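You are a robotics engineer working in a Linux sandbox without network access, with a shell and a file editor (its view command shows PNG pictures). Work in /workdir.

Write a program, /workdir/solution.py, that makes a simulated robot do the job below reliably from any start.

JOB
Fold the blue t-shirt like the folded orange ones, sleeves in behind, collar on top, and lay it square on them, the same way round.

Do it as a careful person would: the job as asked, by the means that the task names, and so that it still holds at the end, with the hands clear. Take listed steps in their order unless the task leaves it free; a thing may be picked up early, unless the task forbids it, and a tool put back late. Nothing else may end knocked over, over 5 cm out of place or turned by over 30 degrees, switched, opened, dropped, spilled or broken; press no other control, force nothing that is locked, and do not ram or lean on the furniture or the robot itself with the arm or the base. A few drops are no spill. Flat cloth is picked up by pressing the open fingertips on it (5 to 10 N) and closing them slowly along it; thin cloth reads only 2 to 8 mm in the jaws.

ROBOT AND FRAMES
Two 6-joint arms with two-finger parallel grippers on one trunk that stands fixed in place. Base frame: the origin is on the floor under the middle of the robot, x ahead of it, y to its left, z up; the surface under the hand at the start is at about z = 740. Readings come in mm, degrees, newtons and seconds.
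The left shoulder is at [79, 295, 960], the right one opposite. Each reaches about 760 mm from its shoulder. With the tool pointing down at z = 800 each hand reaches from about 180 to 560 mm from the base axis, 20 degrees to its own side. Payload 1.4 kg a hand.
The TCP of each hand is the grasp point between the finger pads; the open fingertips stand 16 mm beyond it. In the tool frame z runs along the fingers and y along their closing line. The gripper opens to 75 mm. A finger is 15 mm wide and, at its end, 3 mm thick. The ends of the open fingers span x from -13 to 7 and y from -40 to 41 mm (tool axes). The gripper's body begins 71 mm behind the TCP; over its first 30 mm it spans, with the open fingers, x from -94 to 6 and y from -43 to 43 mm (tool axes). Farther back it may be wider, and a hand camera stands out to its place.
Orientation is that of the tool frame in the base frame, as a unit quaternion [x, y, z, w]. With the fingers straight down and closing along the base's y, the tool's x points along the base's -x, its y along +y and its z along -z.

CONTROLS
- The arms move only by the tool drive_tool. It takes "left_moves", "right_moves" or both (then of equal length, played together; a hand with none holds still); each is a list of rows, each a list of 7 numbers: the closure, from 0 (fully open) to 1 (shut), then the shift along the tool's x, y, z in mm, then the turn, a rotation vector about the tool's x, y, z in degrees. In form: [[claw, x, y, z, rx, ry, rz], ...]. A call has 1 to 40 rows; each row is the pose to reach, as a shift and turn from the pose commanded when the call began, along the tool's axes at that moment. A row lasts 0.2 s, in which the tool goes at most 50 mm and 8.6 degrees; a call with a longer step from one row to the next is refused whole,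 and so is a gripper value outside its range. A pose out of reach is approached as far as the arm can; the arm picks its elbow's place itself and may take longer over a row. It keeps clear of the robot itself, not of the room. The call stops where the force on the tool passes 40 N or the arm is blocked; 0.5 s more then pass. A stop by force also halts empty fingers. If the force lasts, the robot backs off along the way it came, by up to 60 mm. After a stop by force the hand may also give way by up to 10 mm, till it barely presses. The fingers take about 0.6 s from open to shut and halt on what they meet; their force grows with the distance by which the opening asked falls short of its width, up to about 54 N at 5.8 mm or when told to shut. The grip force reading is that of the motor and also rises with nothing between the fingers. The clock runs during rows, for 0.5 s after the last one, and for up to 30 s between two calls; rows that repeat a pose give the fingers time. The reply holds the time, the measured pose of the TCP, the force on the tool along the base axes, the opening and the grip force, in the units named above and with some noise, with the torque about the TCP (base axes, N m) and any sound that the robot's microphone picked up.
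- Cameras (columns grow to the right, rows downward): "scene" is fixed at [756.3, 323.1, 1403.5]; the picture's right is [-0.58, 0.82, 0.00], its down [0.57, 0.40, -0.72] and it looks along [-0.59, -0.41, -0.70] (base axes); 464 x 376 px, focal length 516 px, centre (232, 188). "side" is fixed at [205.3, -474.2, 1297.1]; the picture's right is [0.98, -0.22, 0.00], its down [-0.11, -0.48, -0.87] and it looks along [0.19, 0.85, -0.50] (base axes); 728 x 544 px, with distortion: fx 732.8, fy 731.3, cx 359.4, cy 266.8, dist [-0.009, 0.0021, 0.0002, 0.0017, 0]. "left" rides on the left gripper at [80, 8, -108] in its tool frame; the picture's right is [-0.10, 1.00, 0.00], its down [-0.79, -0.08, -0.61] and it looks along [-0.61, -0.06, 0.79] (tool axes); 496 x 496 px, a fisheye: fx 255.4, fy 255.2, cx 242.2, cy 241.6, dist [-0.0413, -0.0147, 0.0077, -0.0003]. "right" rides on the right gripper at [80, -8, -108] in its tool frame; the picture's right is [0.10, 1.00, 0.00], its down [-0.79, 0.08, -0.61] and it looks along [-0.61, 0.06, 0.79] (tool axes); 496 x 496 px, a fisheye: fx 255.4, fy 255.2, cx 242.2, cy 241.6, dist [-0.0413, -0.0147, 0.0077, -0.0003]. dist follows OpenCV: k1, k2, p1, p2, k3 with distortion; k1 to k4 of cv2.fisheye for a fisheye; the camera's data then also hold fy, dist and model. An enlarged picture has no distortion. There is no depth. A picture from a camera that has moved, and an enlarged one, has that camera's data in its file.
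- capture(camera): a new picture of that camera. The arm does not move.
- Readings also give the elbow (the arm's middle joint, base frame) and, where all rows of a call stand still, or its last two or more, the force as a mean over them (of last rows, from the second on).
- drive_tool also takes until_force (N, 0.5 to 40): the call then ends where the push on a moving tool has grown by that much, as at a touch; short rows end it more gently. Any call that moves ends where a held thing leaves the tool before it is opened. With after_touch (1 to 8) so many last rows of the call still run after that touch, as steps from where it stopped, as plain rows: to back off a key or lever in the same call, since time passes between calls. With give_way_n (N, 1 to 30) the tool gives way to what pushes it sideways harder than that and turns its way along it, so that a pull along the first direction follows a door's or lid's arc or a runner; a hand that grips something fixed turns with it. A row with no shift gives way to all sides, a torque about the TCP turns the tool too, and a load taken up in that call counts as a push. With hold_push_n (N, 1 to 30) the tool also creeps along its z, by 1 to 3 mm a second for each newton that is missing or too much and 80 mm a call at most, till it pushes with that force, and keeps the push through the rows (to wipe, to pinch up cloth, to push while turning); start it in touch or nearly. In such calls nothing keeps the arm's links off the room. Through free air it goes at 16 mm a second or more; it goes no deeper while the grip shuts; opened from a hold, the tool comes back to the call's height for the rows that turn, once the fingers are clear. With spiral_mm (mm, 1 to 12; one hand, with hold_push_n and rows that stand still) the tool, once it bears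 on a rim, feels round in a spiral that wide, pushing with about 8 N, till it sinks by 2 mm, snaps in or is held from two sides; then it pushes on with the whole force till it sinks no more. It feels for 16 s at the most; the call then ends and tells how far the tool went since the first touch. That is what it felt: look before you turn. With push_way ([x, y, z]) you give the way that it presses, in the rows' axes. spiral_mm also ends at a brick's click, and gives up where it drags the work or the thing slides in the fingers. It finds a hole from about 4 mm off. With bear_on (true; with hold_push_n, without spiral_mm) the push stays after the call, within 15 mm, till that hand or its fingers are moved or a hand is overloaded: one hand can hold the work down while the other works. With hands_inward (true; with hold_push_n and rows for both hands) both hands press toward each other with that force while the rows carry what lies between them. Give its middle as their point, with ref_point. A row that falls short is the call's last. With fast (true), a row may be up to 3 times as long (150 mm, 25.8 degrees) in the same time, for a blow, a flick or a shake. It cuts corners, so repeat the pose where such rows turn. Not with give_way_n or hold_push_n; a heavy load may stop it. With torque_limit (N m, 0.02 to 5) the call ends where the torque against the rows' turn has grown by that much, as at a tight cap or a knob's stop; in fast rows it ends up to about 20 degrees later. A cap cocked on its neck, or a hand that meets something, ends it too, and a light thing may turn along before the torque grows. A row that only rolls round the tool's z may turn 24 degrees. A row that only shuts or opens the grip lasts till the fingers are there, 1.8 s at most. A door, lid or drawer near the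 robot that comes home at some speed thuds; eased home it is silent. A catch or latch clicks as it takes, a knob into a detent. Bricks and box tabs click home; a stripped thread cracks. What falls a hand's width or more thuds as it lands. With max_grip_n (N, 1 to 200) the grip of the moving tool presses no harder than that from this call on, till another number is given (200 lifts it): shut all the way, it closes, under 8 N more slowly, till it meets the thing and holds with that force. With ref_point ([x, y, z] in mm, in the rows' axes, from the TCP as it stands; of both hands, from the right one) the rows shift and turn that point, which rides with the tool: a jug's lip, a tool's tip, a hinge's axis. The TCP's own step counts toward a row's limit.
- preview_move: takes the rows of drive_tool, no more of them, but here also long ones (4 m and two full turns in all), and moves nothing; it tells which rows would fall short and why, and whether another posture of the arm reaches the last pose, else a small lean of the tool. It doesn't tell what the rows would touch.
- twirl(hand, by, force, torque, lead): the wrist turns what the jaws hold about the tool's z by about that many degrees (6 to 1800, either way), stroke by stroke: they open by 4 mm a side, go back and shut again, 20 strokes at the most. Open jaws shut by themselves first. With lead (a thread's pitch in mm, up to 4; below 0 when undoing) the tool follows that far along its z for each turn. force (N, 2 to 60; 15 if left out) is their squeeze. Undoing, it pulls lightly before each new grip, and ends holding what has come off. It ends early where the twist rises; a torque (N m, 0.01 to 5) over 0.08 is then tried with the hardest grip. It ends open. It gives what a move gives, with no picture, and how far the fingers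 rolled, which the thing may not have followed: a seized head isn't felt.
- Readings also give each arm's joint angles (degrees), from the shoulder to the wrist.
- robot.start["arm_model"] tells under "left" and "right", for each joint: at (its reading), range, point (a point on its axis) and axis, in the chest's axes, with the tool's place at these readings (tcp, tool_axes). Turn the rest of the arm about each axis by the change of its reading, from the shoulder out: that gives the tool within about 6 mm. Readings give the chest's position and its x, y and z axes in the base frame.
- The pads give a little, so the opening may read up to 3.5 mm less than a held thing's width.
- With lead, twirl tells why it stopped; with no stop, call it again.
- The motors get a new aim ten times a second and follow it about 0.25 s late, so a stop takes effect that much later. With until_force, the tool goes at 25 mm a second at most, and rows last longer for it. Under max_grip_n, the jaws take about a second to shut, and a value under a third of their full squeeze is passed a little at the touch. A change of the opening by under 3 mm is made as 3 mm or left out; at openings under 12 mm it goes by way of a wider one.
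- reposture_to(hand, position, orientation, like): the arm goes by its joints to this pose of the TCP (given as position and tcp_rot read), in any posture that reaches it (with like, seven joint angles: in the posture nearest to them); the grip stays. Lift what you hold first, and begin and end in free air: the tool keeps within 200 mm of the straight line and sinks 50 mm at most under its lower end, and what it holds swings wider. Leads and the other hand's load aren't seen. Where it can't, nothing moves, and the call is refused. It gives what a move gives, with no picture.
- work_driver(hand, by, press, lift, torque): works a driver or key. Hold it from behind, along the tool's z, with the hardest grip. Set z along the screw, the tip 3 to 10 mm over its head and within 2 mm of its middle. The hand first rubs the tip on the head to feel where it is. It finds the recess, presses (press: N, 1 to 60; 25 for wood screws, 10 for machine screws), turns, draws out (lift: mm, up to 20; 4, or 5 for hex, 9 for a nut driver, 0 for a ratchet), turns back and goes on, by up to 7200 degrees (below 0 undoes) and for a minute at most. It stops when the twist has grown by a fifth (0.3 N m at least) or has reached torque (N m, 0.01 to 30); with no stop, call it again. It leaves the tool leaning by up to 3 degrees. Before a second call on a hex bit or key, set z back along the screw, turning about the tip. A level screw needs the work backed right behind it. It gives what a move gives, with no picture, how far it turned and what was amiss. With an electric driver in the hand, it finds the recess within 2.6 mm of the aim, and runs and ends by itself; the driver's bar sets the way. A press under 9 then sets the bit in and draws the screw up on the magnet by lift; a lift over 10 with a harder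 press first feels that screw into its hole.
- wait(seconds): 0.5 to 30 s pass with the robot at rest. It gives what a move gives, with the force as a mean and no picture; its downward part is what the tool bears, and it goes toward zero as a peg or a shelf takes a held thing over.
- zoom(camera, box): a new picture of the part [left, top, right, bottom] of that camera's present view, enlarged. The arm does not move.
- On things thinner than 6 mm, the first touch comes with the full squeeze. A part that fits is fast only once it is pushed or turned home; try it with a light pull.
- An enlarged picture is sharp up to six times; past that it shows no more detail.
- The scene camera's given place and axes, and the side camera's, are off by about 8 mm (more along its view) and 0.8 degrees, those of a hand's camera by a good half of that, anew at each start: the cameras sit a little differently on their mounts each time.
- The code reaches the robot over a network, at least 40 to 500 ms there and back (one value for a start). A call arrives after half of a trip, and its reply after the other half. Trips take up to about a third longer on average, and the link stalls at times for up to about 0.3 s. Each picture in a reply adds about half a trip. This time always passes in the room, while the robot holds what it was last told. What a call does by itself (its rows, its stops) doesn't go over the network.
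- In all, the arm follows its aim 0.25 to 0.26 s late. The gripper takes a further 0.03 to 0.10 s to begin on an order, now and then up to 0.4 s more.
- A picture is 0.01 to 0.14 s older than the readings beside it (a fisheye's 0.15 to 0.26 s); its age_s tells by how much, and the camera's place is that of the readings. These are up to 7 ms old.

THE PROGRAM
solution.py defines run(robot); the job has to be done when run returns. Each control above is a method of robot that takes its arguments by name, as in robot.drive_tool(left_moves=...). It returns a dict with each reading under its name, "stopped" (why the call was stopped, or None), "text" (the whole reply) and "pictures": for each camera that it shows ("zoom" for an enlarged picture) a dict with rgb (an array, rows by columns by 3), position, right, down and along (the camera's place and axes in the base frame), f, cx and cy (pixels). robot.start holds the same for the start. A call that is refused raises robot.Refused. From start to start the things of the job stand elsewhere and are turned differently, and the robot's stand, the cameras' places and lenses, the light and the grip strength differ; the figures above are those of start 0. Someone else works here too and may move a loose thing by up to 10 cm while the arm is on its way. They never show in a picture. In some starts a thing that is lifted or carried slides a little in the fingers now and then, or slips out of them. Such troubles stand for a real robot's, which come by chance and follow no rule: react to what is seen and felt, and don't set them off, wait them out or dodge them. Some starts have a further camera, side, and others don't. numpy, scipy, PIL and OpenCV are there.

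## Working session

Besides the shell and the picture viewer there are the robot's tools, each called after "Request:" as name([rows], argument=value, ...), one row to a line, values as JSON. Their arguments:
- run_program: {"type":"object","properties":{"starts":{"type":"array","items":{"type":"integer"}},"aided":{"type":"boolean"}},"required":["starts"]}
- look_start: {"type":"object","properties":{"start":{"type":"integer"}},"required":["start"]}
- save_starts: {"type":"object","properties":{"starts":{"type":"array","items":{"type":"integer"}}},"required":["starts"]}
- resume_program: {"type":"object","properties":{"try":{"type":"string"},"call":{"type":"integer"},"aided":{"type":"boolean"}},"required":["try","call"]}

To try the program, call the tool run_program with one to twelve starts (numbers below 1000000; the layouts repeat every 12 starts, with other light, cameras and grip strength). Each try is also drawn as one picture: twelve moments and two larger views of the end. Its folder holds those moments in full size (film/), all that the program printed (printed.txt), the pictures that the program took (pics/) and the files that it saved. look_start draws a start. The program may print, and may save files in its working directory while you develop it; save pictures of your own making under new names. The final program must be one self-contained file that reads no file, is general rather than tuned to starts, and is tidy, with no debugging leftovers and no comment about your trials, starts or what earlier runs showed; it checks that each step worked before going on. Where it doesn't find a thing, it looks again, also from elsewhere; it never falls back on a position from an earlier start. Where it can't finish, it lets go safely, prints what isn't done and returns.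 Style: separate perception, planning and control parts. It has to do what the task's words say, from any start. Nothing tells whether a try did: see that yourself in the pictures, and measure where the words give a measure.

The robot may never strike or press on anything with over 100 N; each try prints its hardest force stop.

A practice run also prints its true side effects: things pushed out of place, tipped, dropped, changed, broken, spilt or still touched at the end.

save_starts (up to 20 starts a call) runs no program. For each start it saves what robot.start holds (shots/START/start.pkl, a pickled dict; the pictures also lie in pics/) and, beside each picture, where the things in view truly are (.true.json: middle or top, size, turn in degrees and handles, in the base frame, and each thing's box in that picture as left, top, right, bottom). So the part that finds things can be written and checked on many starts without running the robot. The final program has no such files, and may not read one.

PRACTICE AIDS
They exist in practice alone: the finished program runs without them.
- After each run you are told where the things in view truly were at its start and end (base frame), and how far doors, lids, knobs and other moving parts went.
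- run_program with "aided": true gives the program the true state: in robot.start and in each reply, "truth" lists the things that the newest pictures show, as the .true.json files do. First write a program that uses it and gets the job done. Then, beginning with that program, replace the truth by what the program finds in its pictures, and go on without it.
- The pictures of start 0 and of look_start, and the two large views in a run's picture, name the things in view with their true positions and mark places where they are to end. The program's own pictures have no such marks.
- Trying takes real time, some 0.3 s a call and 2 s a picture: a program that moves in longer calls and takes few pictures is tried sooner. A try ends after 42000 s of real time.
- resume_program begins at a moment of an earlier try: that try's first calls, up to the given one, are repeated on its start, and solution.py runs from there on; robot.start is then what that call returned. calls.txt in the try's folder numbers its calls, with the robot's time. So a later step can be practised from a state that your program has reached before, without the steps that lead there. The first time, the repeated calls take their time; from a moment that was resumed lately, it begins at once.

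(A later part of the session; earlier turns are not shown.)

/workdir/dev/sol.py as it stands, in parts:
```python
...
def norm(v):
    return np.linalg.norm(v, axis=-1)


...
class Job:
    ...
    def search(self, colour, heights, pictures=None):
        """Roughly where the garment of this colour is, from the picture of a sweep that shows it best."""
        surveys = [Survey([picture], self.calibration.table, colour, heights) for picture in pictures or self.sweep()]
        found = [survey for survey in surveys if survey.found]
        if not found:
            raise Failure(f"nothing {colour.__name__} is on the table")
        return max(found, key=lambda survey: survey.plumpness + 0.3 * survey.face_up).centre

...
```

View /tmp/m.png

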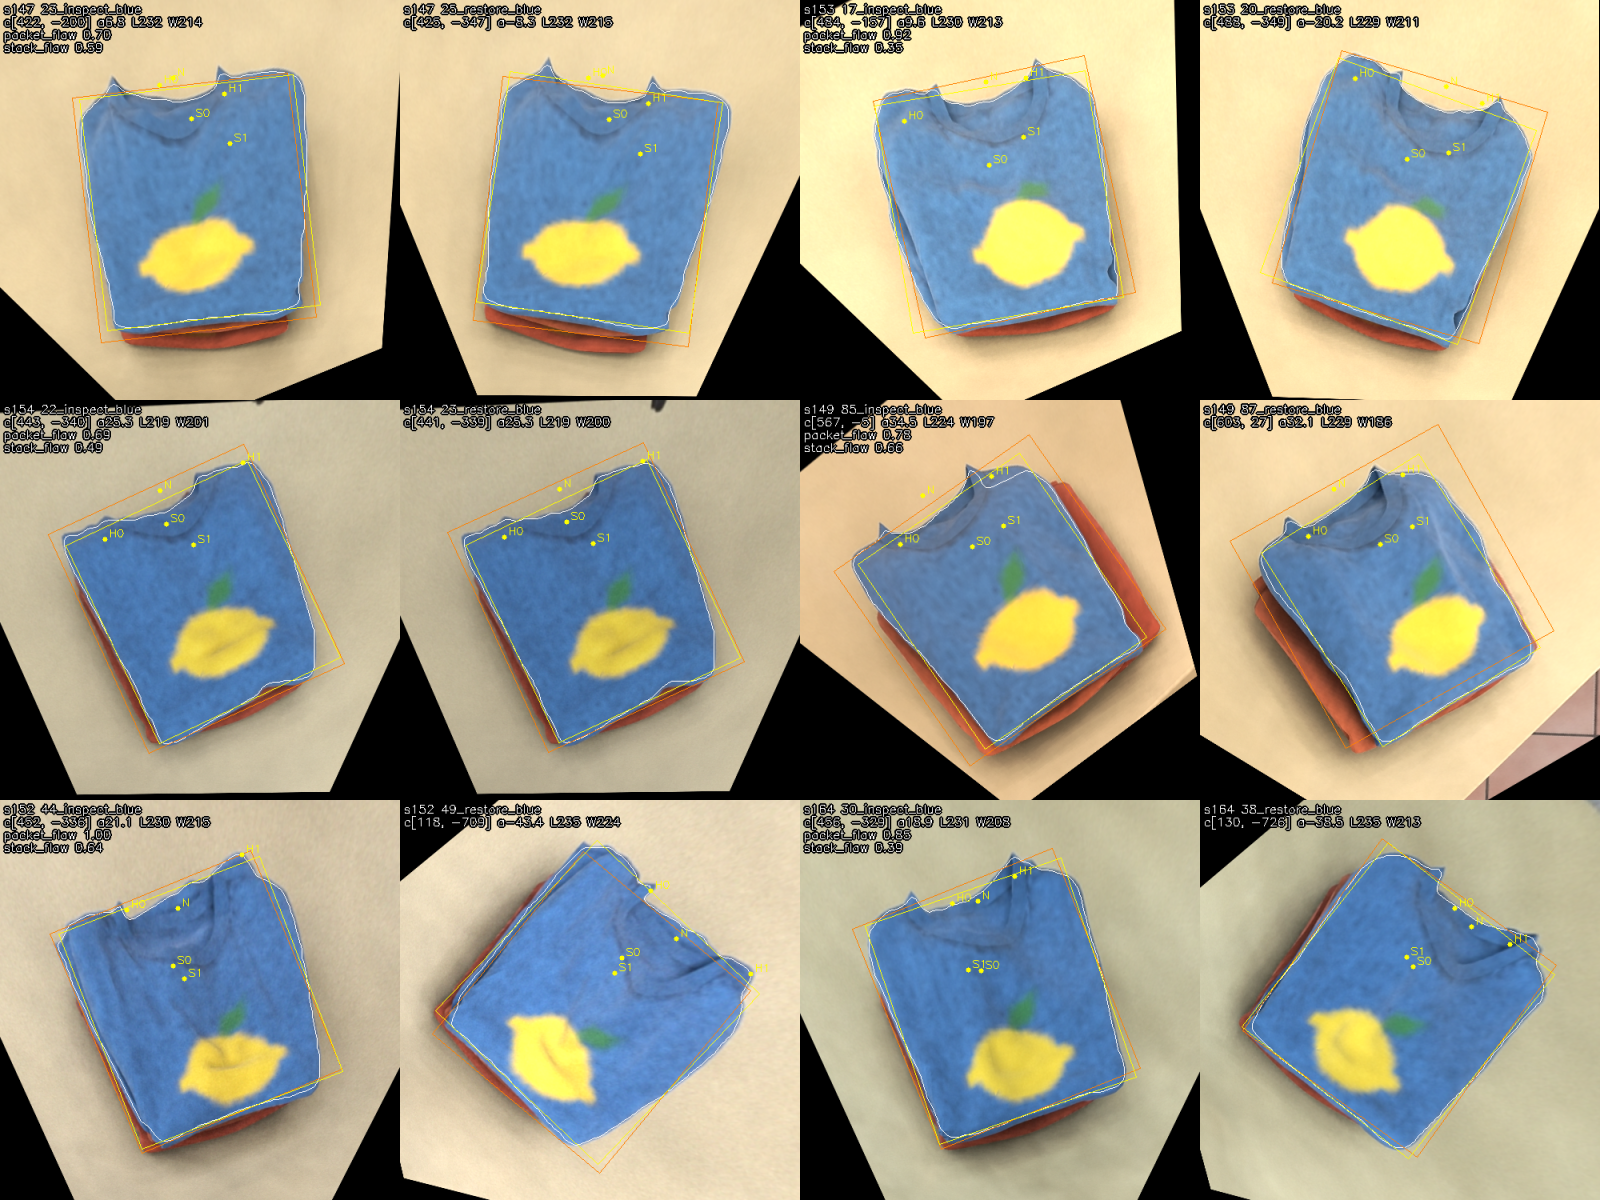

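```bash
cd /workdir; cat src/f_pile.py; cat dev/shoves.py
```

```text
# ======================================================================================
# Planning: pushing the pile to where both hands reach over it, and back
# ======================================================================================

FINGER_FACE = 7.0  # from the fingertips' middle to their flat side
SHOVE_LAG, DRAG_LAG = 12.0, 25.0  # how far the pile trails the hand's aim
FRICTION_RADII = np.array([75.0, 115.0])  # between which the pile's friction on the table acts
BLIND_STROKE, STEERED_STROKE = 120.0, 280.0  # how far a hand may move the pile before the next look
SHELF = Rectangle((SHELF_LOW + SHELF_HIGH)[:2] / 2, 0.0, *(SHELF_HIGH - SHELF_LOW)[:2])


def cheapest(costs, extra, limit=200):
    """The index at which the costs, with an `extra` cost that is dear to reckon, are least, and that total."""
    best = (int(np.argmin(costs)), np.inf)
    for index in np.argsort(costs)[:limit]:
        if costs[index] >= best[1]:
            break
        best = min(best, (index, costs[index] + extra(index)), key=lambda found: found[1])
    return best


def overhang(table, points, margin=10.0):
    return (np.maximum(table.outside(points) + margin, 0) / 50) ** 2


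def crowding(boxes, other, margin=25.0):
    corners = other.corners().reshape(4, *[1] * np.ndim(boxes.angle), 2)
    gap = np.minimum(other.outside(boxes.corners()).min(0), boxes.outside(corners).min(0))
    return (np.maximum(margin - np.minimum(gap, other.outside(boxes.centre)), 0) / 16) ** 2


def misplacement(boxes, home):
    """One where the boxes are as far from home as they may be left."""
    return np.hypot(norm(boxes.centre - home.centre) / 28, wrap(boxes.angle - home.angle) / 17)


def leading_with(box, turn):
    """The box as it is moved: its length runs toward the edge that lies `turn` (quarter turns, in degrees) from its top."""
    sides = (box.width, box.length) if turn % 180 else (box.length, box.width)
    return Rectangle(box.centre, box.angle + turn, *sides)


def shoved(box, drift, bend, run):
    """Where a box gets to on an arc that sets off `drift` beside its length and curves by `bend` radians a mm."""
    turn = np.degrees(bend * run)
    chord = run * np.sinc(turn / 360)
    return replace(box, centre=box.centre + chord[..., None] * heading(box.angle + drift + turn / 2), angle=box.angle + turn)


@dataclass(frozen=True)
class Pusher:
    """A way to push the pile by its side: with both fingers, which steer, or with a leaning tip, which reaches farther."""
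    hand: str
    width: float
    tilt: float
    lean: float
    cost: float = field(compare=False)

    lag, run_up = SHOVE_LAG, RUN_UP

    @property
    def steers(self):
        return not self.lean

    def seat(self, box):
        """How far ahead of the moving box's middle the fingertips are."""
        return -box.length / 2 - FINGER_FACE

    def poses(self, places, ways):
        yaws = natural_yaw(self.hand, places, ways + 180)
        off = outward(self.hand, places) - yaws
        if self.lean:
            yaws = yaws + np.sign(off) * np.clip(abs(off) - 105, 0, 35)
        return np.stack(np.broadcast_arrays(*np.moveaxis(at_height(places, 0.0), -1, 0), yaws, self.tilt,
                                            self.lean * np.sign(off)), -1)


@dataclass(frozen=True)
class Dragger:
    """A way to drag the bare pile by pressing lightly on its top. It reaches farthest, but does not steer."""
    hand: str
    tilt: float
    ahead: float
    cost: float = field(compare=False)

    width, lag, run_up, steers = OPENING, DRAG_LAG, 0.0, False

    def seat(self, box):
        return self.ahead

    def poses(self, places, ways):
        return sloping(self.hand, at_height(places, PILE_HEIGHT), outward(self.hand, places) + 0 * ways, self.tilt, 0)


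PUSHERS = [Pusher(hand, *kind) for hand in HANDS for kind in
           ((OPENING, -14, 0, 0.0), (OPENING, -8, 0, 0.4), (0, -12, 10, 1.0), (0, -12, 22, 1.5), (0, -12, 33, 3.0))]
DRAGGERS = [Dragger(hand, tilt, ahead, cost - ahead / 100) for hand in HANDS
            for tilt, cost in ((15, 4.5), (45, 4.5), (55, 6.5)) for ahead in (-50, 0, 50)]


@functools.lru_cache(None)
def pushing_reach(calibration, pusher):
    return Reach(Space(calibration), pusher.hand, lambda places, ways: [pusher.poses(places, ways)])


@dataclass
class Shove:
    """A push that moves the pile toward its edge at `turn`, acting `offset` left of its middle."""
    pile: Rectangle
    turn: float
    pusher: Pusher
    offset: float
    drift: float
    bend: float
    run: float

    def _after(self, run):
        return shoved(leading_with(self.pile, self.turn), self.drift, self.bend, run)

    @property
    def stroke(self):
        return self.run / np.ceil(self.run / (STEERED_STROKE if self.pusher.steers else BLIND_STROKE))

    @property
    def goal(self):
        return leading_with(self._after(self.run), -self.turn)

    @property
    def end(self):
        return leading_with(self._after(self.stroke), -self.turn)

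    @property
    def poses(self):
        boxes = self._after(np.linspace(0, self.stroke + self.pusher.lag, int(self.stroke / 40) + 2))
        return self.pusher.poses(boxes.point(self.pusher.seat(boxes), self.offset), boxes.angle)


class PileMover:
    """Finds a short series of pushes that leaves the pile well placed."""

    DRIFT, BEND, RUN = np.meshgrid(np.arange(-18.0, 19, 6), np.linspace(-1 / 180, 1 / 180, 15), np.arange(0.0, 620, 15))

    def __init__(self, calibration, pushers, depth):
        self.calibration, self.pushers, self.depth = calibration, pushers, depth

    def _efforts(self, pile, turn, garment):
        """Where each arc takes the pile and what it costs, and a function that gives the shove along one of them."""
        boxes = shoved(leading_with(pile, turn), self.DRIFT, self.BEND, self.RUN)
        first, acts = boxes.pick(np.s_[:, :, :1]), -np.multiply.outer(FRICTION_RADII ** 2, self.BEND[..., :1])
        ways, costs = [], []
        for pusher in self.pushers:
            reach, seat = pushing_reach(self.calibration, pusher), pusher.seat(boxes)
            for shift in (-22, 0, 22) if pusher.steers else (0,):
                offset = acts.mean(0) + shift + seat * np.sin(np.radians(self.DRIFT[..., :1]))
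                landing = first.point(seat - pusher.run_up, offset[..., None])
                room = reach.cost(landing, first.angle) + (100 * (garment.outside(landing) < 45) if garment else 0)
                room += 100 * (abs(offset) > boxes.width / 2 - 25 - pusher.width / 2) + 100 * (self.calibration.table.outside(landing) > -8)
                if room.min() < 1.5:
                    room = np.maximum.accumulate(np.maximum(reach.cost(boxes.point(seat, offset[..., None]), boxes.angle), room), -1)
                steering = (((acts - acts.mean(0) - shift) / 30) ** 4).max(0) if pusher.steers else 0.3 * self.RUN / BLIND_STROKE
                ways.append((pusher, offset))
                costs.append(np.where(room < 1.5, room + pusher.cost + steering, np.inf) + self.RUN / 300)
        costs = np.array(costs)
        trouble = (20 * overhang(self.calibration.table, boxes.corners(), 0).sum(0) + crowding(boxes, SHELF, 12)
                   + (crowding(boxes, garment) if garment else 0))
        efforts = (costs.min(0) + np.maximum.accumulate(trouble, -1) - trouble[..., :1] + np.where(self.RUN, 0.7, np.inf)
                   + (self.DRIFT / 20) ** 2 + (self.BEND * 200) ** 2)

        def shove(index):
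            arc = np.unravel_index(index, self.RUN.shape)
            pusher, offset = ways[costs[(slice(None), *arc)].argmin()]
            return Shove(pile, turn, pusher, offset[arc[:2]][0], self.DRIFT[arc], self.BEND[arc], self.RUN[arc])

        ends = leading_with(boxes, -turn)
        return replace(ends, centre=ends.centre.reshape(-1, 2), angle=ends.angle.ravel()), efforts.ravel(), shove

    def plan(self, pile, goal_cost, garment=None, extra=lambda end: 0.0):
        """The least cost of pushes and of where they leave the pile, with an `extra` cost of that place; and the pushes."""
        series = [(goal_cost(pile).item(), 0.0, pile, [])]
        front = series[:]
        for _ in range(self.depth):
            front = sorted((longer for old in front for longer in self._extended(*old[1:], goal_cost, garment, 200 // len(front))),
                           key=lambda found: found[0])
            series, front = series + front, front[:1] + front[1::len(front) // 24 + 1]
        index, cost = cheapest(np.array([found[0] for found in series]), lambda i: extra(series[i][2]), 100)
        return cost, series[index][3]

    def _extended(self, spent, pile, shoves, goal_cost, garment, count):
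        """The best ways to go on with one more push on each side, no two of which end alike."""
        for turn in (90, -90, 0, 180):
            ends, efforts, shove = self._efforts(pile, turn, garment)
            arcs = np.nonzero(efforts < 12)[0]
            totals = spent + efforts[arcs] + goal_cost(ends.pick(arcs))
            order = np.argsort(totals)
            cells = np.round(np.c_[ends.centre[arcs] / 25, ends.angle[arcs] / 8])[order]
            for k in order[np.sort(np.unique(cells, axis=0, return_index=True)[1])[:count]]:
                yield totals[k], spent + efforts[arcs[k]], ends.pick(arcs[k]), shoves + [shove(arcs[k])]

    def homing(self, pile, home, garment=None):
        return self.plan(pile, lambda piles: 2.5 * misplacement(piles, home) ** 2, garment)
"all shoves of some runs: planned and measured result"
import sys,re,glob,numpy as np
num=lambda s:np.array([float(x) for x in re.findall(r'-?\d+\.?\d*',s)])
for run in sys.argv[1:]:
  for d in sorted(glob.glob(f'/workdir/runs/{run}*')):
    cur=None
    for l in open(d+'/log.txt'):
        if l.startswith('>> shove'):
            if cur: print(cur)
            m=re.match(r">> shove (\w+)\(hand='(\w+)', (.*?)\) from (.*?) to (.*?) goal (.*?W\d+) (\[.*?\]) (\[.*?\])",l)
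            a,b,p,q=num(m[4]),num(m[5]),num(m[7]),num(m[8]);sh=np.array([79,295 if m[2]=='left' else -295])
            way=p[3]+180 if m[1]=='Pusher' and not p[5] else np.degrees(np.arctan2(*(q-p)[1::-1]))
            cur=f'{d[14:].replace("start","")} {m[1][0]}{m[2][0]} t{p[4]:.0f} l{p[5]:.0f} side{(way-a[2]+180)%360-180:.0f} r{np.linalg.norm(p[:2]-sh):.0f}-{np.linalg.norm(q[:2]-sh):.0f} {a[:3].round().astype(int).tolist()}->{b[:3].round().astype(int).tolist()}';got=False
        elif cur and 'passed its limit' in l and l.startswith('#'): cur+=' STOP'+re.search(r'row (\d+)',l)[1]+':'+re.search(r'limit at (\d+)',l)[1]
        elif cur and not got and (l.startswith('>> pile c') or l.startswith('>> frame') and 'restore' in step): cur+=f' err {(num(l)[:3]-b[:3]).round().astype(int).tolist()}';got=True
        elif l.startswith('>> STEP'): step=l
    if cur: print(cur)
```

```bash
cd /workdir; grep -E '^>> (shove|pile|truth|PRINT|STEP)' runs/043_start149/log.txt | head -30 | cut -c1-330
```

```text
>> truth [('blue t-s', [394, 261, 766], None, None), ('folded o', [612, 68, 771], -58.0, 0)]
>> pile c[592, 70] a30.6 L241 W220 slip [0, 0]
>> STEP spread call 28 t 26.6
>> shove Dragger(hand='right', tilt=45, ahead=50, cost=4.0) from c[592, 70] a30.6 L241 W220 to c[639, -33] a30.6 L241 W220 goal c[686, -135] a30.6 L241 W220 [613, 24, 781, 30, 45, 0] [671, -101, 781, 18, 45, 0]
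>> STEP spread call 36 t 57.0
>> truth [('blue t-s', [394, 261, 766], None, None), ('folded o', [658, -37, 771], -60.0, 0), ('folded o', [655, -37, 750], -62.0, 0)]
>> pile c[645, -42] a29.8 L244 W214 slip [-5, 3]
>> shove Pusher(hand='left', width=0, tilt=-12, lean=33, cost=3.0) from c[645, -42] a29.8 L244 W214 to c[687, -138] a29.8 L244 W214 goal c[687, -138] a29.8 L244 W214 [599, 63, 740, 85, -12, -33] [646, -44, 740, 85, -12, -33]
>> STEP spread call 50 t 75.5
>> truth [('blue t-s', [394, 261, 766], None, None), ('folded o', [709, -135, 771], -58.0, 0), ('folded o', [708, -137, 750], -61.0, 0)]
>> pile c[693, -137] a31.0 L241 W215 slip [-3, 1]
>> STEP spread call 78 t 120.3
>> STEP spread call 98 t 149.1
>> STEP spread call 116 t 175.4
>> STEP spread call 132 t 201.4
>> STEP spread call 148 t 229.2
>> STEP spread call 164 t 256.7
>> STEP tuck call 182 t 281.4
>> PRINT flaws [0.3 0.2 0.1 0.  0.1] -32.0 -10.0
>> STEP spread call 188 t 283.8
>> STEP spread call 198 t 306.6
>> STEP tuck call 226 t 336.3
>> PRINT flaws [ 0.3  0.5  0.2  0.  -0.1] -20.0 0.0
>> STEP halve call 236 t 350.8
>> STEP stack call 248 t 396.5
>> truth [('blue t-s', [377, 262, 755], None, None), ('folded o', [709, -135, 771], -58.0, 0), ('folded o', [708, -137, 750], -61.0, 0)]
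>> pile c[695, -140] a30.9 L242 W215 slip [-4, 3]
>> shove Dragger(hand='right', tilt=45, ahead=50, cost=4.0) from c[695, -140] a30.9 L242 W215 to c[604, -61] a30.9 L242 W215 goal c[514, 17] a30.9 L242 W215 [656, -105, 781, 18, 45, 0] [547, -10, 781, 31, 45, 0]
>> STEP stack call 260 t 421.3
>> truth [('blue t-s', [377, 262, 755], None, None), ('folded o', [670, -115, 771], -66.0, 0), ('folded o', [685, -124, 750], -65.0, 0)]
```

```bash
cd /workdir/dev; cat > pl.py <<'E'
"pile history with truth: pl.py RUN start [max]"
import sys,re,numpy as np
num=lambda s:np.array([float(x) for x in re.findall(r'-?\d+\.?\d*',s)])
I=lambda a:','.join(str(int(round(x))) for x in a)
n=0;cur=''
for l in open(f'/workdir/runs/{sys.argv[1]}_start{sys.argv[2]}/log.txt'):
    if l.startswith('>> STEP'): step=l.split()[2][:3]+l.split()[4]
    if l.startswith('>> shove'):
        print(cur);n+=1
        if len(sys.argv)>3 and n>int(sys.argv[3]): cur='';break
        m=re.match(r">> shove (\w+)\(hand='(\w+)', (.*?)\) from (.*?) to (.*?) goal (.*?W\d+) (\[.*?\]) (\[.*?\])",l)
        a,b,g,p,q=num(m[4]),num(m[5]),num(m[6]),num(m[7]),num(m[8]);sh=np.array([79,295 if m[2]=='left' else -295])
        ah=re.search(r'ahead=(-?\d+)',m[3])
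        cur=f'{step} {m[1][0]}{m[2][0]} t{p[4]:.0f} {"a"+ah[1] if ah else "l%d"%p[5]} r{np.linalg.norm(p[:2]-sh):.0f} {I(a[:3])}>{I(b[:3])}'+(f'>>{I(g[:3])}' if np.abs(g-b).max()>3 else '');got=0
    elif 'passed its limit' in l and l.startswith('#'): cur+=' STOP'
    elif l.startswith('>> truth') and cur and not got:
        t=[x for x in eval(l[9:]) if x[0][0]=='f'];cur+=' T '+' | '.join(f'{"ul"[x[1][2]<760]}{I(x[1][:2])},{x[2]+90:.0f}' for x in t);got=1
    elif l.startswith('>> pile c') and cur and got==1: cur+=' slip '+I(num(l)[-2:])+' '+I(num(l)[3:5]);got=2
    elif l.startswith('>> PRINT') and 'flaws' not in l: cur+=' !'+l[9:60].strip()
print(cur)
E
python3 pl.py 043 149; python3 pl.py 043 161 22;python3 pl.py 043 173
```

```text
spr28 Dr t45 a50 r622 592,70,31>639,-33,31>>686,-135,31 T u658,-37,30 | l655,-37,28 slip -5,3 244,214
spr36 Pl t-12 l-33 r569 645,-42,30>687,-138,30 T u709,-135,32 | l708,-137,29 slip -3,1 241,215
sta248 Dr t45 a50 r607 695,-140,31>604,-61,31>>514,17,31 T u670,-115,24 | l685,-124,25 slip -18,11 231,213
sta260 Dr t45 a0 r603 663,-120,25>600,-46,20>>542,33,16 T u661,-106,22 | l676,-114,24 slip -19,8 231,216
sta272 Dl t45 a50 r650 656,-110,23>600,-40,18>>549,35,14 STOP !stack: stopped in row 27 (left hand): the force on T u631,-61,22 | l657,-100,21 slip -16,43 230,253
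sta286 Dl t45 a50 r615 631,-83,21>590,-30,18>>552,26,15 T u586,-1,24 | l615,-42,23 slip -17,48 231,257
sta298 Dr t45 a0 r577 589,-25,24>619,-57,24 T u615,-24,25 | l644,-63,24 slip -17,46 230,256
sta310 Dl t45 a50 r582 617,-46,25>559,22,21 T u551,47,27 slip -10,43 230,239
sta322 Dl t45 a0 r537 548,33,26>572,4,26 T u585,16,25 | l619,-27,25 slip -10,43 230,237
sta334 Dr t45 a0 r582 581,-1,25>605,-31,25 T u608,-10,27 | l644,-51,26 slip -18,46 228,256
sta346 Dl t45 a50 r571 612,-31,26>562,24,23 T u545,56,28 slip -9,41 231,240
sta358 Dl t45 a0 r526 540,41,28>563,13,28 T u578,24,28 slip -10,41 229,236
sta370 Dr t45 a0 r580 573,9,27>596,-19,27 T u600,3,28 | l639,-38,28 slip -19,47 226,256
sta382 Dr t45 a0 r593 604,-20,28>638,-49,28 T u634,-20,30 | l674,-61,30 slip -19,46 226,254
sta394 Dl t45 a50 r602 638,-42,30>560,28,30 T u546,52,32 slip -8,37 231,238
sta406 Dl t45 a0 r528 540,38,31>562,15,31 T u577,24,31 slip -9,39 230,236
sta418 Dl t45 a0 r571 573,9,30>596,-16,30 T u611,-4,30 | l654,-44,30 slip -20,47 226,255
sta430 Dl t45 a50 r595 617,-25,30>572,-34,28 T u570,-4,28 slip -21,48 225,258
sta442 Dr t45 a0 r565 576,-27,28>613,-56,28 T u609,-30,31 | l653,-71,31 slip -22,45 225,256
sta454 Dl t45 a50 r588 616,-50,31>554,16,31 T u537,39,33 slip -8,41 233,240
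sta466 Dl t45 a0 r531 535,23,32>560,-3,32 T u572,11,33 slip -23,48 226,258
sta478 Dr t45 a0 r577 581,-11,32>621,-36,32 T u612,-7,35 | l660,-46,35 slip -20,47 225,255
sta490 Dl t45 a50 r568 619,-27,35>564,23,24 T u546,66,37 slip -8,40 233,240
sta502 Dl t45 a0 r526 544,50,36>569,27,36 T u582,39,36 slip -10,42 233,237
sta514 Dr t45 a0 r594 580,24,35>608,-1,35 T u610,18,38 | l660,-17,38 slip -22,43 225,257
sta526 Dl t45 a50 r614 618,-1,36>562,-20,26 T u557,14,33 slip -22,49 225,259
sta538 Dr t45 a0 r566 567,-8,32>607,-34,32 T u598,-5,34 | l648,-44,34 slip -22,47 224,256
sta550 Dl t45 a50 r581 605,-24,34>562,-37,34 T u555,-15,31 slip -22,49 227,259
sta562 Dr t45 a0 r550 564,-36,31>602,-63,31 T u597,-36,32 | l646,-75,33 slip -21,48 226,257
sta574 Dl t45 a50 r577 605,-56,32>538,4,28 T u516,35,34 slip -11,43 239,242
sta586 Dl t45 a0 r517 517,20,33>545,-6,33 T u555,5,33 slip -22,46 225,259
sta598 Dr t45 a0 r556 561,-17,32>599,-42,32 T u595,-18,36 | l648,-54,36 slip -21,45 225,257
sta610 Dl t45 a50 r566 603,-37,35>545,10,31 T u522,42,37 slip -11,48 239,241
sta622 Dl t45 a0 r519 524,28,37>557,0,37 T u566,12,36 slip -12,44 237,239
res652 Pl t-14 l0 r512 571,-1,35>618,36,29 T u603,39,32 | l641,-13,33

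spr28 Dr t45 a0 r637 597,76,32>650,-32,32>>702,-139,32 T u611,74,32 | l610,73,29 slip -2,-2 240,212
spr36 Dr t45 a50 r628 596,73,32>645,-28,32>>694,-130,32 T u664,-25,27 | l660,-23,24 slip -2,1 241,211
spr48 Pl t-12 l-33 r562 648,-26,27>696,-120,27 T u720,-114,32 | l720,-116,30 slip -2,-4 239,213
sta234 Dr t45 a50 r617 705,-116,32>617,-34,27>>537,55,21 T u678,-88,23 | l680,-90,21 slip -5,1 236,211
sta246 Dl t45 a50 r650 663,-89,23>599,-15,23>>535,58,23 T u661,-79,20 | l663,-81,18 slip -7,1 234,212
sta258 Dr t45 a50 r603 647,-80,20>590,-11,24>>528,54,28 T u626,-43,19 | l632,-48,18 slip -10,8 233,217
sta270 Dr t45 a50 r569 616,-47,20>553,55,8 T  slip -10,11 231,208
sta282 Dr t45 a50 r565 593,43,23>518,43,13 T  slip -22,16 234,209
sta294 Dl t45 a0 r549 565,39,20>585,33,20 T  slip -22,16 236,208
sta306 Dl t45 a0 r580 594,29,21>614,24,21 T u626,18,19 | l662,12,20 slip -21,10 235,209
sta318 Dr t45 a50 r575 624,18,19>550,10,6 T u570,-1,7 slip -74,36 294,220
sta330 Dl t45 a0 r595 596,1,15>672,-13,15 !stack: the arms have no room for this move T u570,-1,7 | l658,11,20 slip -79,11 294,220
sta342 Dl t45 a0 r592 595,4,9>669,5,9 !stack: the arms have no room for this move T u570,-1,7 | l658,11,20 slip -69,32 300,218
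sta354 Dl t45 a0 r592 594,3,14>663,-10,14 !stack: the arms have no room for this move T u570,-1,7 | l658,11,20 slip -80,14 294,220
sta366 Dl t45 a0 r593 596,4,9>671,4,9 !stack: the arms have no room for this move T u570,-1,7 | l658,11,20 slip -68,31 298,219
sta378 Dl t45 a0 r592 593,2,14>661,-10,14 !stack: the arms have no room for this move T u570,-1,7 | l658,11,20 slip -78,14 294,221
sta390 Dl t45 a0 r592 595,4,10>668,3,10 !stack: the arms have no room for this move T u570,-1,7 | l658,11,20 slip -70,30 300,218
spr402 Pl t-14 l0 r498 595,3,14>609,7,15 T u584,7,11 | l658,12,20 slip -60,29 280,210
spr418 Pl t-12 l-33 r494 604,9,16>647,-61,23>>699,-125,31 T u633,-60,28 | l695,-29,35 slip -53,20 261,217
spr432 Pr t-12 l-22 r565 642,-49,34>735,-124,45 T u732,-123,56 slip -48,9 253,224
spr446 Pr t-12 l-22 r575 725,-104,60>767,-120,65 T  slip -51,7 261,227
spr460 Pr t-12 l-22 r588 752,-105,67>782,-110,68 !spread: the arms have no room for this move T u760,-130,63 slip -52,16 267,226


spr28 Dr t45 a0 r638 599,75,33>639,-6,33>>720,-167,33 T u624,54,31 | l613,68,29 slip -7,-13 247,229
spr36 Dr t45 a-50 r646 607,59,31>644,-17,31>>716,-171,31 T u624,54,31 | l613,67,29 slip -7,-14 247,230
spr48 Dr t45 a0 r637 609,58,31>645,-20,31>>717,-174,31 T u647,8,29 | l636,22,28 slip -7,-14 246,231
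spr60 Pl t-12 l-33 r529 630,14,30>664,-61,30>>698,-136,30 T u688,-64,32 | l678,-51,30 slip -5,-14 245,233
spr74 Dr t45 a-50 r634 669,-59,33>723,-166,33 T u737,-160,29 | l726,-145,27 slip -6,-18 244,234
```

```bash
cd /workdir; grep -n -A22 'def add_drag' src/e_legs.py; grep -n -B2 -A14 'def add_probe' src/e_legs.py;  grep -n -A10 'def add_shove' src/e_legs.py; cat src/g_control.py
```

```text
240:def add_drag(route, hand, poses, force):
241-    """The open fingers press lightly on the pile's top and take it along through the poses."""
242-    add_probe(route, hand, poses[0], OPENING)
243-    route.jaws([hand], OPENING, force)
244-    route.pause(2)
245-    for pose in poses:
246-        route.move({hand: pose}, 70.0)
247-    route.pause(2)
248-    route.jaws([hand], OPENING)
249-    route.shift([hand], [0, 0, 50], BRISK)
250-    route.move({hand: withdrawn(hand, route.end(hand), 60)}, BRISK)
251-
252-
253-def add_tow(route, hand, stops):
254-    """Draw the pinched edge through `stops`, each a place, a height and the way in which the edge then leads."""
255-    yaw = route.end(hand)[YAW] - stops[0][2]
256-    for place, height, way in stops[1:]:
257-        route.move({hand: route.space.settle(hand, place, height, natural_yaw(hand, place, yaw + way, 105))}, 140.0)
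258-    add_release(route, [hand], heading(stops[-1][2]))
259-
260-
261-def add_release(route, hands, away, stroke=STROKE, width=40.0):
262-    """Open so that the inner finger stays put, and stroke the held edge down with it."""
220-
221-
222:def add_probe(route, hand, pose, width):
223-    """One hand comes down at the pose and presses there, while the other keeps out of the way."""
224-    route.jaws([hand], width)
225-    route.swing({hand: route.space.settle(hand, pose[:2], 130, pose[YAW]), OTHER[hand]: parked(OTHER[hand])}, QUICK)
226-    add_touch(route, {hand: pose}, width, 45.0)
227-
228-
229-def add_shove(route, hand, poses):
230-    """The fingers skim the table, push the pile's lowest shirt through the poses and draw back."""
231-    route.move({hand: backed(poses[0])}, CREEP, exact=True)
232-    for pose in poses:
233-        route.move({hand: pose}, 70.0, exact=True)
234-    route.pause(2)
235-    last = backed(poses[-1]) + [0, 0, 0, 0, 6, 0]
236-    route.move({hand: lifted(last, 10)}, GENTLE)
229:def add_shove(route, hand, poses):
230-    """The fingers skim the table, push the pile's lowest shirt through the poses and draw back."""
231-    route.move({hand: backed(poses[0])}, CREEP, exact=True)
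232-    for pose in poses:
233-        route.move({hand: pose}, 70.0, exact=True)
234-    route.pause(2)
235-    last = backed(poses[-1]) + [0, 0, 0, 0, 6, 0]
236-    route.move({hand: lifted(last, 10)}, GENTLE)
237-    route.move({hand: route.space.settle(hand, last[:2], 130, last[YAW])}, BRISK)
238-
239-


# ======================================================================================
# Control: the arms and their cameras
# ======================================================================================

MAX_ROWS, MAX_CALL_TURN, PLAIN_SHIFT, PLAIN_TURN = 40, 160.0, 49.5, 8.5
THICKEST = 30.0  # jaws that stand wider than this hold no cloth


class Stopped(Failure):
    """A move did not run to its end."""


class Arms:
    """Plays rows of true poses on the robot, and takes pictures with the hands' cameras."""

    def __init__(self, robot, calibration):
        self.robot, self.calibration = robot, calibration
        self.space = Space(calibration)
        self.reply = robot.start
        self.aims = [self._read_frame(hand) for hand in HANDS]
        self.take_bearings()

    def _read_frame(self, hand):
        return (np.array(self.reply[hand + "_position"], float),
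                Rotation.from_quat(self.reply[hand + "_tcp_rot"]).as_matrix())

    def _read_joints(self, hand):
        return np.delete(np.array(self.reply[hand + "_joint angles"], float), 2)

    def pose(self, hand):
        return self.calibration.true_pose(hand, self._read_joints(hand))

    def opening(self, hand):
        return self.reply[hand + "_grip_width"]

    def holds_cloth(self, hand):
        return 1.2 < self.opening(hand) < THICKEST

    def take_bearings(self):
        """Go on from where the hands truly are."""
        widths = np.array([min(self.opening(hand), OPENING) for hand in HANDS])
        self.row = Row(np.array([self.pose(hand) for hand in HANDS]), widths * (widths > THICKEST), np.zeros(2))

    def picture(self, hand, box=None):
        if box is None:
            data = self.robot.capture(camera=hand)["pictures"][hand]
        else:
            data = self.robot.zoom(camera=hand, box=box)["pictures"]["zoom"]
        return self.calibration.locate(Picture(hand, data, self._read_joints(hand)))

    @contextlib.contextmanager
    def route(self, rise=0.0):
        """A route from where the hands are, to be filled with legs; it is played, higher by `rise`, as the block ends."""
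        route = Route(self.space, self.row)
        yield route
        self.play([replace(row, poses=lifted(row.poses, rise)) for row in route.rows()])

    def open_jaws(self):
        self.reply = self.robot.drive_tool(left_moves=[[0.0] * 7] * 3, right_moves=[[0.0] * 7] * 3)
        self.take_bearings()

    def _aims(self, row):
        """The TCP frames to command so that the soft arms truly stand and push as the row says."""
        aims = []
        for hand, pose, push in zip(HANDS, row.poses, row.pushes):
            joints = joints_for(hand, pose)
            tip, axes = tool_frame(hand, self.calibration.readings_for(hand, joints) + yielding(hand, joints, push))
            aims.append((tip - FINGERTIP * axes[:, 2], axes))
        return aims

    def play(self, rows):
        while rows:
            moves, aims, fast = ([], []), self.aims, False
            for row in rows[:MAX_ROWS]:
                ahead = self._aims(row)
                turns = [turn_between(old[1], new[1]) for old, new in zip(self.aims, ahead)]
                if norm(np.array(turns)).max() > MAX_CALL_TURN:
                    break
                for i, (place, axes) in enumerate(ahead):
                    origin, frame = self.aims[i]
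                    fast |= norm(place - aims[i][0]) > PLAIN_SHIFT or norm(turn_between(aims[i][1], axes)) > PLAIN_TURN
                    moves[i].append(np.r_[1 - row.widths[i] / OPENING, frame.T @ (place - origin), turns[i]].tolist())
                aims = ahead
            self._drive(moves, bool(fast), aims, rows[len(moves[0]) - 1])
            rows = rows[len(moves[0]):]

    def _drive(self, moves, fast, aims, last):
        preview = self.robot.preview_move(left_moves=moves[0], right_moves=moves[1])["text"]
        if "fall short" in preview:
            raise Unreachable(preview)
        self.reply = self.robot.drive_tool(left_moves=moves[0], right_moves=moves[1], fast=fast)
        self.aims, self.row = aims, last
        if self.reply["stopped"] or "out of reach" in self.reply["text"]:
            self.aims = [self._read_frame(hand) for hand in HANDS]
            self.take_bearings()
            raise Stopped(self.reply["stopped"] or "a hand fell short")
```

```bash
cd /workdir; grep -E '^#(3[0-5]|25[4-9]|26[6-9]|27[0-1]|27[89]|28[0-2]|29[3-7]) ' runs/043_start149/log.txt | cut -c1-260
```

```text
#30 drive_tool t=29.1 real=1/84 rows=4 {'fast': True} L [283, 292, 1121] F[3, 1, 4] w74.9 R [248, -178, 1124] F[1, 1, 1] w74.9 
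#31 capture left real=1
#32 capture right real=1
#33 zoom left real=1
#34 zoom right real=1
#254 zoom right real=1
#256 drive_tool t=402.6 real=1/2978 rows=6 {'fast': True} L [281, 276, 1122] F[0, 0, -1] w40.0 R [489, -186, 1095] F[-2, 0, -2] w39.5 
#257 capture right real=1
#258 zoom right real=1
#266 zoom right real=1
#268 drive_tool t=426.6 real=1/3019 rows=4 {'fast': True} L [281, 274, 1122] F[1, 2, 0] w40.0 R [425, -140, 1095] F[-5, -2, -5] w74.6 
#269 capture right real=1
#270 zoom right real=1
#278 zoom right real=0
#280 drive_tool t=469.3 real=1/3094 rows=4 {'fast': True} L [280, 276, 1121] F[0, 0, -1] w40.0 R [415, -134, 1093] F[4, 2, 3] w74.6 
#281 capture right real=1
#282 zoom right real=1
#294 drive_tool t=499.6 real=1/3138 rows=4 {'fast': True} L [285, 270, 1128] F[0, 0, -1] w74.9 R [413, -130, 1095] F[-3, -1, -4] w74.6 
#295 capture right real=1
#296 zoom right real=1
```

```bash
cd /workdir/dev; python3 pl.py 043 152; python3 pl.py 043 164;python3 pl.py 043 176 16; grep -n -A12 'def yielding' ../src/*.py; grep -n 'STIFF' ../src/a_base.py
```

```text
sta400 Pr t-12 l22 r418 103,-692,-31>192,-699,-2>>327,-592,55 T u183,-698,3 | l178,-693,0 slip 0,-5 244,226
sta414 Pr t-12 l10 r468 188,-691,3>269,-652,24>>366,-506,65 T u261,-662,34 | l262,-664,32 slip -4,-6 239,227
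sta430 Pr t-8 l0 r463 268,-653,34>376,-442,67 T u379,-445,68 | l375,-440,65 slip -3,-8 235,223
sta446 Pr t-14 l0 r388 379,-433,67>313,-514,58 T u322,-535,64 | l318,-526,62 slip -3,-8 236,224
sta460 Pr t-14 l0 r391 325,-522,63>447,-319,31 !stack: the arms have no room for this move T u322,-535,64 | l318,-526,62 slip -3,-9 236,222
sta474 Pr t-12 l10 r398 326,-525,64>362,-419,43>>432,-332,22 T u371,-427,39 | l376,-427,37 slip -3,-5 237,222
sta488 Pr t-12 l10 r303 371,-418,39>446,-324,28 T u454,-341,22 | l454,-335,20 slip -6,-5 237,217
res522 Pr t-12 l22 r454 454,-333,23>390,-232,6 T u410,-245,-1 | l413,-241,-3
res530 Pr t-8 l0 r403 409,-231,-2>331,-456,-24>>174,-636,-46 T u333,-464,-28 | l343,-463,-29
res538 Pr t-8 l0 r329 328,-449,-29>225,-577,-37>>106,-691,-44 T u235,-590,-39 | l243,-592,-41
res546 Pr t-8 l0 r314 237,-578,-40>108,-703,-40 T u118,-715,-42 | l123,-718,-44

sta304 Pr t-12 l22 r418 105,-691,-30>203,-695,1>>337,-560,65 T u197,-691,8 | l193,-685,5 slip -1,-7 241,224
sta318 Pr t-12 l10 r483 202,-684,8>277,-627,30>>342,-453,73 T u270,-635,41 | l270,-636,38 slip -4,-7 237,223
sta334 Pr t-8 l0 r461 277,-623,42>375,-422,62 T u389,-425,57 | l382,-416,55 slip -3,-5 235,222
sta350 Pr t-12 l10 r319 389,-413,58>454,-314,31 T u462,-336,21 | l459,-328,18 slip -4,-5 237,215
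res382 Pr t-12 l-10 r402 459,-325,22>464,-418,-4>>270,-592,-80 T u456,-419,-16 | l459,-415,-18
res390 Pr t-14 l0 r452 454,-405,-14>343,-537,-30>>201,-633,-46 T u369,-552,-33 | l378,-547,-36
res398 Pr t-14 l0 r405 372,-535,-31>413,-472,-34 T u406,-483,-31 | l414,-480,-33
res406 Pr t-14 l0 r429 405,-464,-29>260,-582,-37>>98,-676,-46 T u289,-603,-40 | l295,-604,-42
res414 Pr t-14 l0 r384 293,-585,-38>118,-702,-38 T u143,-720,-39 | l148,-720,-41
res422 Pr t-14 l0 r376 148,-710,-37>124,-728,-36 T u127,-735,-37 | l133,-735,-40

sta172 Pr t-12 l22 r406 102,-691,-30>209,-703,5>>353,-555,75 T u200,-703,13 | l195,-697,10 slip -2,-9 240,226
sta186 Pr t-14 l0 r467 201,-694,13>327,-578,36>>396,-422,60 T u338,-588,33 | l339,-589,31 slip -2,-11 239,226
sta202 Pr t-14 l0 r419 336,-578,33>470,-383,66 T u495,-399,68 | l490,-393,65 slip -4,-5 236,225
sta218 Pr t-12 l10 r420 495,-392,68>536,-281,35 T u545,-297,32 | l548,-297,29 slip -4,-7 239,217
sta232 Dr t15 a50 r424 540,-292,32>477,-318,26>>413,-337,20 T u471,-331,22 | l544,-298,29 slip -62,15 280,222
sta244 Dr t45 a0 r414 493,-314,28>550,-300,28 T u547,-317,23 | l620,-284,30 slip -62,26 283,222
sta256 Dr t15 a50 r448 572,-303,32>499,-319,29>>425,-331,25 T u461,-334,20 | l534,-301,27 slip -62,23 285,221
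sta268 Dr t45 a0 r407 485,-320,28>544,-312,28 T u540,-328,22 slip -63,25 282,221
sta280 Dr t15 a50 r440 565,-312,30>492,-326,27>>417,-336,24 T u453,-341,19 | l527,-309,26 slip -63,19 283,222
sta292 Dr t45 a0 r401 479,-327,26>538,-318,26 T u529,-334,20 | l603,-302,27 slip -62,25 282,221
sta304 Dr t15 a50 r429 554,-319,29>488,-330,26>>420,-337,23 T u445,-344,18 | l519,-314,25 slip -64,16 284,223
sta316 Pr t-12 l22 r449 471,-330,24>466,-316,24 T u444,-338,17 | l519,-312,24 slip -64,21 282,218
sta330 Dr t45 a0 r391 469,-325,24>529,-318,24 T u524,-334,18 | l599,-308,25 slip -62,22 280,218
sta342 Dr t15 a50 r418 548,-322,25>429,-338,25 T u392,-354,14 | l468,-331,22 slip -63,20 281,219
sta354 Dr t15 a0 r343 418,-344,21>478,-340,21 T u447,-347,10 | l521,-327,17 slip -64,18 282,218
sta366 Pr t-12 l22 r465 473,-338,17>463,-309,19 T u443,-324,11 | l518,-303,18 slip -65,18 280,218

../src/a_base.py:174:def yielding(hand, q, push):
../src/a_base.py-175-    """By how much the soft joints must be overdriven for the fingertips to push down with `push` (N)."""
../src/a_base.py-176-    points, axes = arm_chain(hand, q)
../src/a_base.py-177-    pitch = axes[..., 0, :, 1]
../src/a_base.py-178-    turns = np.stack([0 * pitch, pitch, pitch, pitch, SIDE[hand] * axes[..., 3, :, 0],
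../src/a_base.py-179-                      -SIDE[hand] * axes[..., 4, :, 2]], -2)
../src/a_base.py-180-    levers = points[..., 4:, :] - points[..., [0, 0, 1, 2, 3, 3], :]
../src/a_base.py-181-    return np.degrees((np.cross(levers, [0, 0, -push]) * turns).sum(-1) / 1000.0 / JOINT_STIFFNESS)
88:JOINT_STIFFNESS = np.array([80.0, 80.0, 80.0, 10.0, 10.0, 10.0])  # N m per radian
181:    return np.degrees((np.cross(levers, [0, 0, -push]) * turns).sum(-1) / 1000.0 / JOINT_STIFFNESS)
```

```bash
cd /workdir; sed -n 1,135p src/e_legs.py
```

```text
# ======================================================================================
# Planning: the legs of looking, pinching, carrying and letting go
# ======================================================================================

QUICK, BRISK, GENTLE, CREEP = 470.0, 235.0, 120.0, 47.0  # mm per second
WIDE, NARROW = 75.0, 55.0  # openings for pinching a corner and a fold
GRIP = NARROW / 2  # cloth that a pinch takes up on either side
STROKE = 35.0  # how far a hand that has let go strokes the held edge flat
CLEARANCE = 40.0  # between hanging cloth and the table
RUN_UP = 32.0  # how far from the pile a pushing hand comes down
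TAUT = 10.0  # by so much the soft arms are told to spread beyond the cloth between them
FOLDED_LENGTH = 246.0
HALF_HANG = FOLDED_LENGTH - WIDE / 2
SWEEP = [(25, -15, 80, 85, 90, 0), (5, -10, 85, 80, 70, 35), (10, 30, 60, 72, 90, -35), (-10, 15, 95, 55, 110, 0),
         (-60, -14, 85, 85, 90, -15), (35, 5, 85, 78, 100, 20)]  # joint angles from which to see the whole table


def survey_pose(hand, target):
    """High up and tipped so that the hand's camera has a clear view of the table toward `target`."""
    turn = min(-SIDE[hand] * outward(hand, target), 34.0)
    return pose_at(hand, np.array([turn, -16.0, 85.0, 85.0, 90.0, 0.0]))


def parked(hand):
    """Out of the other arm's way."""
    return survey_pose(hand, shoulder(hand)[:2] + heading(15 * SIDE[hand]))


def overlook_pose(space, hand, target):
    """The pose from which the hand's camera sees all round `target` clear of the fingers, and most steeply."""
    way = outward(hand, target)
    radii, heights, tilts = (a.ravel() for a in np.meshgrid(np.arange(150, 620, 25), np.arange(180, 470, 40),
                                                            np.arange(0, 61, 10)))
    poses = sloping(hand, at_height(shoulder(hand)[:2] + radii[:, None] * heading(way), heights), way, tilts, 0)
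    (seat, lens), axes = space.calibration.mounts[hand], axes_of(poses)
    lenses = (poses[:, :3] + axes @ seat)[:, None]
    rays = at_height(Rectangle(target, way, 350, 350).corners(), PILE_HEIGHT) - lenses
    seen = rays @ axes @ lens
    down = np.degrees(np.arctan2(seen[..., 1], seen[..., 2]))
    at_shelf = lenses + rays * (SHELF_HIGH[2] - lenses[..., 2:]) / rays[..., 2:]
    behind_shelf = np.minimum(SHELF_HIGH - at_shelf, at_shelf - SHELF_LOW)[..., :2].min(-1)
    costs = (np.maximum(abs(down + 28) - 20, 0).max(1) + 10 * unit(rays.mean(1))[:, 2]
             + np.maximum(behind_shelf, 0).max(1) / 4 + np.maximum(6 - space.room(hand, poses)[0].min(-1), 0) ** 2)
    return poses[costs.argmin()]


@dataclass
class Span:
    """The line between the hands, or many such: its middle, the way it faces, its length and the hands' yaws on it."""
    middle: np.ndarray
    angle: float
    gap: float
    yaws: tuple = (0.0, 0.0)
    limit: float = 105.0  # how far a hand's yaw follows the line, from the way its arm points
    floor: float = 0.0  # the height of what lies under it
    tilts: tuple = (0.0, 0.0)  # of the hands, as they pinched
    toes: tuple = None  # of hands that face each other: by so much more they slope aloft, to keep the cloth from flaring
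    low_limit: float = 180.0  # a closer limit near the table, where the shelf may be in the way

    @classmethod
    def between(cls, left, right):
        return cls((left + right) / 2, bearing(left - right) - 90, norm(left - right))

    @classmethod
    def held_by(cls, poses):
        span = cls.between(*(poses[hand][:2] for hand in HANDS))
        return replace(span, yaws=tuple(poses[hand][YAW] - span.angle for hand in HANDS),
                       tilts=tuple(poses[hand][TILT] for hand in HANDS))

    @property
    def skews(self):
        """By how much each hand's fingers are turned from the line, their inner side ahead."""
        return wrap(np.add(self.yaws, 90), 180) * [1, -1]

    def place(self, hand, ahead=0.0):
        out = heading(self.angle)
        return self.middle + np.asarray(ahead)[..., None] * out + SIDE[hand] * self.gap / 2 * left_of(out)

    def moved(self, ahead=0.0, wider=0.0):
        return replace(self, middle=self.middle + ahead * heading(self.angle), gap=self.gap + wider)

    def pick(self, index):
        return replace(self, middle=self.middle[index], angle=self.angle[index])

    def poses(self, space, height):
        places, limit = [self.place(hand) for hand in HANDS], self.limit if height > 100 else min(self.limit, self.low_limit)
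        yaws = [natural_yaw(hand, place, self.angle + yaw, limit) for hand, place, yaw in zip(HANDS, places, self.yaws)]
        if self.toes is not None:
            toes = np.clip((height - 50) / 110, 0, 1) * np.sin(np.radians(self.yaws)) * self.toes * [-1, 1]
            return space.settle_both(places, self.floor + height, yaws, self.tilts + toes)
        return {hand: space.settle(hand, place, self.floor + height, yaw) for hand, place, yaw in zip(HANDS, places, yaws)}


def withdrawn(hand, pose, rise):
    """Higher by `rise`, and nearer to the shoulder if the arm is stretched."""
    out = pose[:2] - shoulder(hand)[:2]
    return pose + np.r_[-unit(out) * np.clip(norm(out) - 480, 0, rise), rise, 0, 0, 0]


def add_touch(route, poses, width, hover=100.0):
    """Down onto the cloth with open jaws, and press."""
    route.jaws(poses, width)
    route.move({hand: lifted(pose, hover) for hand, pose in poses.items()}, QUICK)
    route.move({hand: lifted(pose, 30) for hand, pose in poses.items()}, BRISK)
    route.move(poses, CREEP, exact=True)
    for share in (0.5, 1.0):
        route.jaws(poses, width, share * PINCH_FORCE)
        route.pause(1)


def add_pinch(route, poses, width, slide=(0.0, 0.0)):
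    """Press and shut, sliding by `slide` to end at the poses. A hand that the other arm reaches over comes in low."""
    slide = np.r_[slide, 0, 0, 0, 0]
    starts = {hand: pose - slide for hand, pose in poses.items()}
    if len(poses) > 1 and arms_gap(*(route.space.room(hand, starts[hand])[1] for hand in HANDS)) < 45:
        near, far = sorted(HANDS, key=lambda hand: poses[hand][0])
        aside = starts[near] + [-10, 120 * SIDE[near], 0, 0, 0, 0]
        route.jaws(HANDS, width)
        route.move({near: lifted(aside, 130), far: lifted(starts[far], 150)}, QUICK)
        route.move({near: lifted(aside, 60), far: lifted(starts[far], 90)}, BRISK)
        add_touch(route, starts, width, 45.0)
    else:
        add_touch(route, starts, width)
    for step in range(5):
        route.jaws(poses, width * (1 - step / 4), PINCH_FORCE + 0.5 * (step % 2))
        route.move({hand: pose + slide * min(step + 1, 4) / 4 for hand, pose in starts.items()}, exact=True)
    route.pause(1)
    route.jaws(poses, 0.0)


def add_second_bite(route, hands):
    """These jaws smooth out what they have pinched, press harder and shut again."""
    for share in (0.3, 0.6, 1.0, 1.0, 0.75, 0.5, 0.25, 0.0, 0.0):
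```

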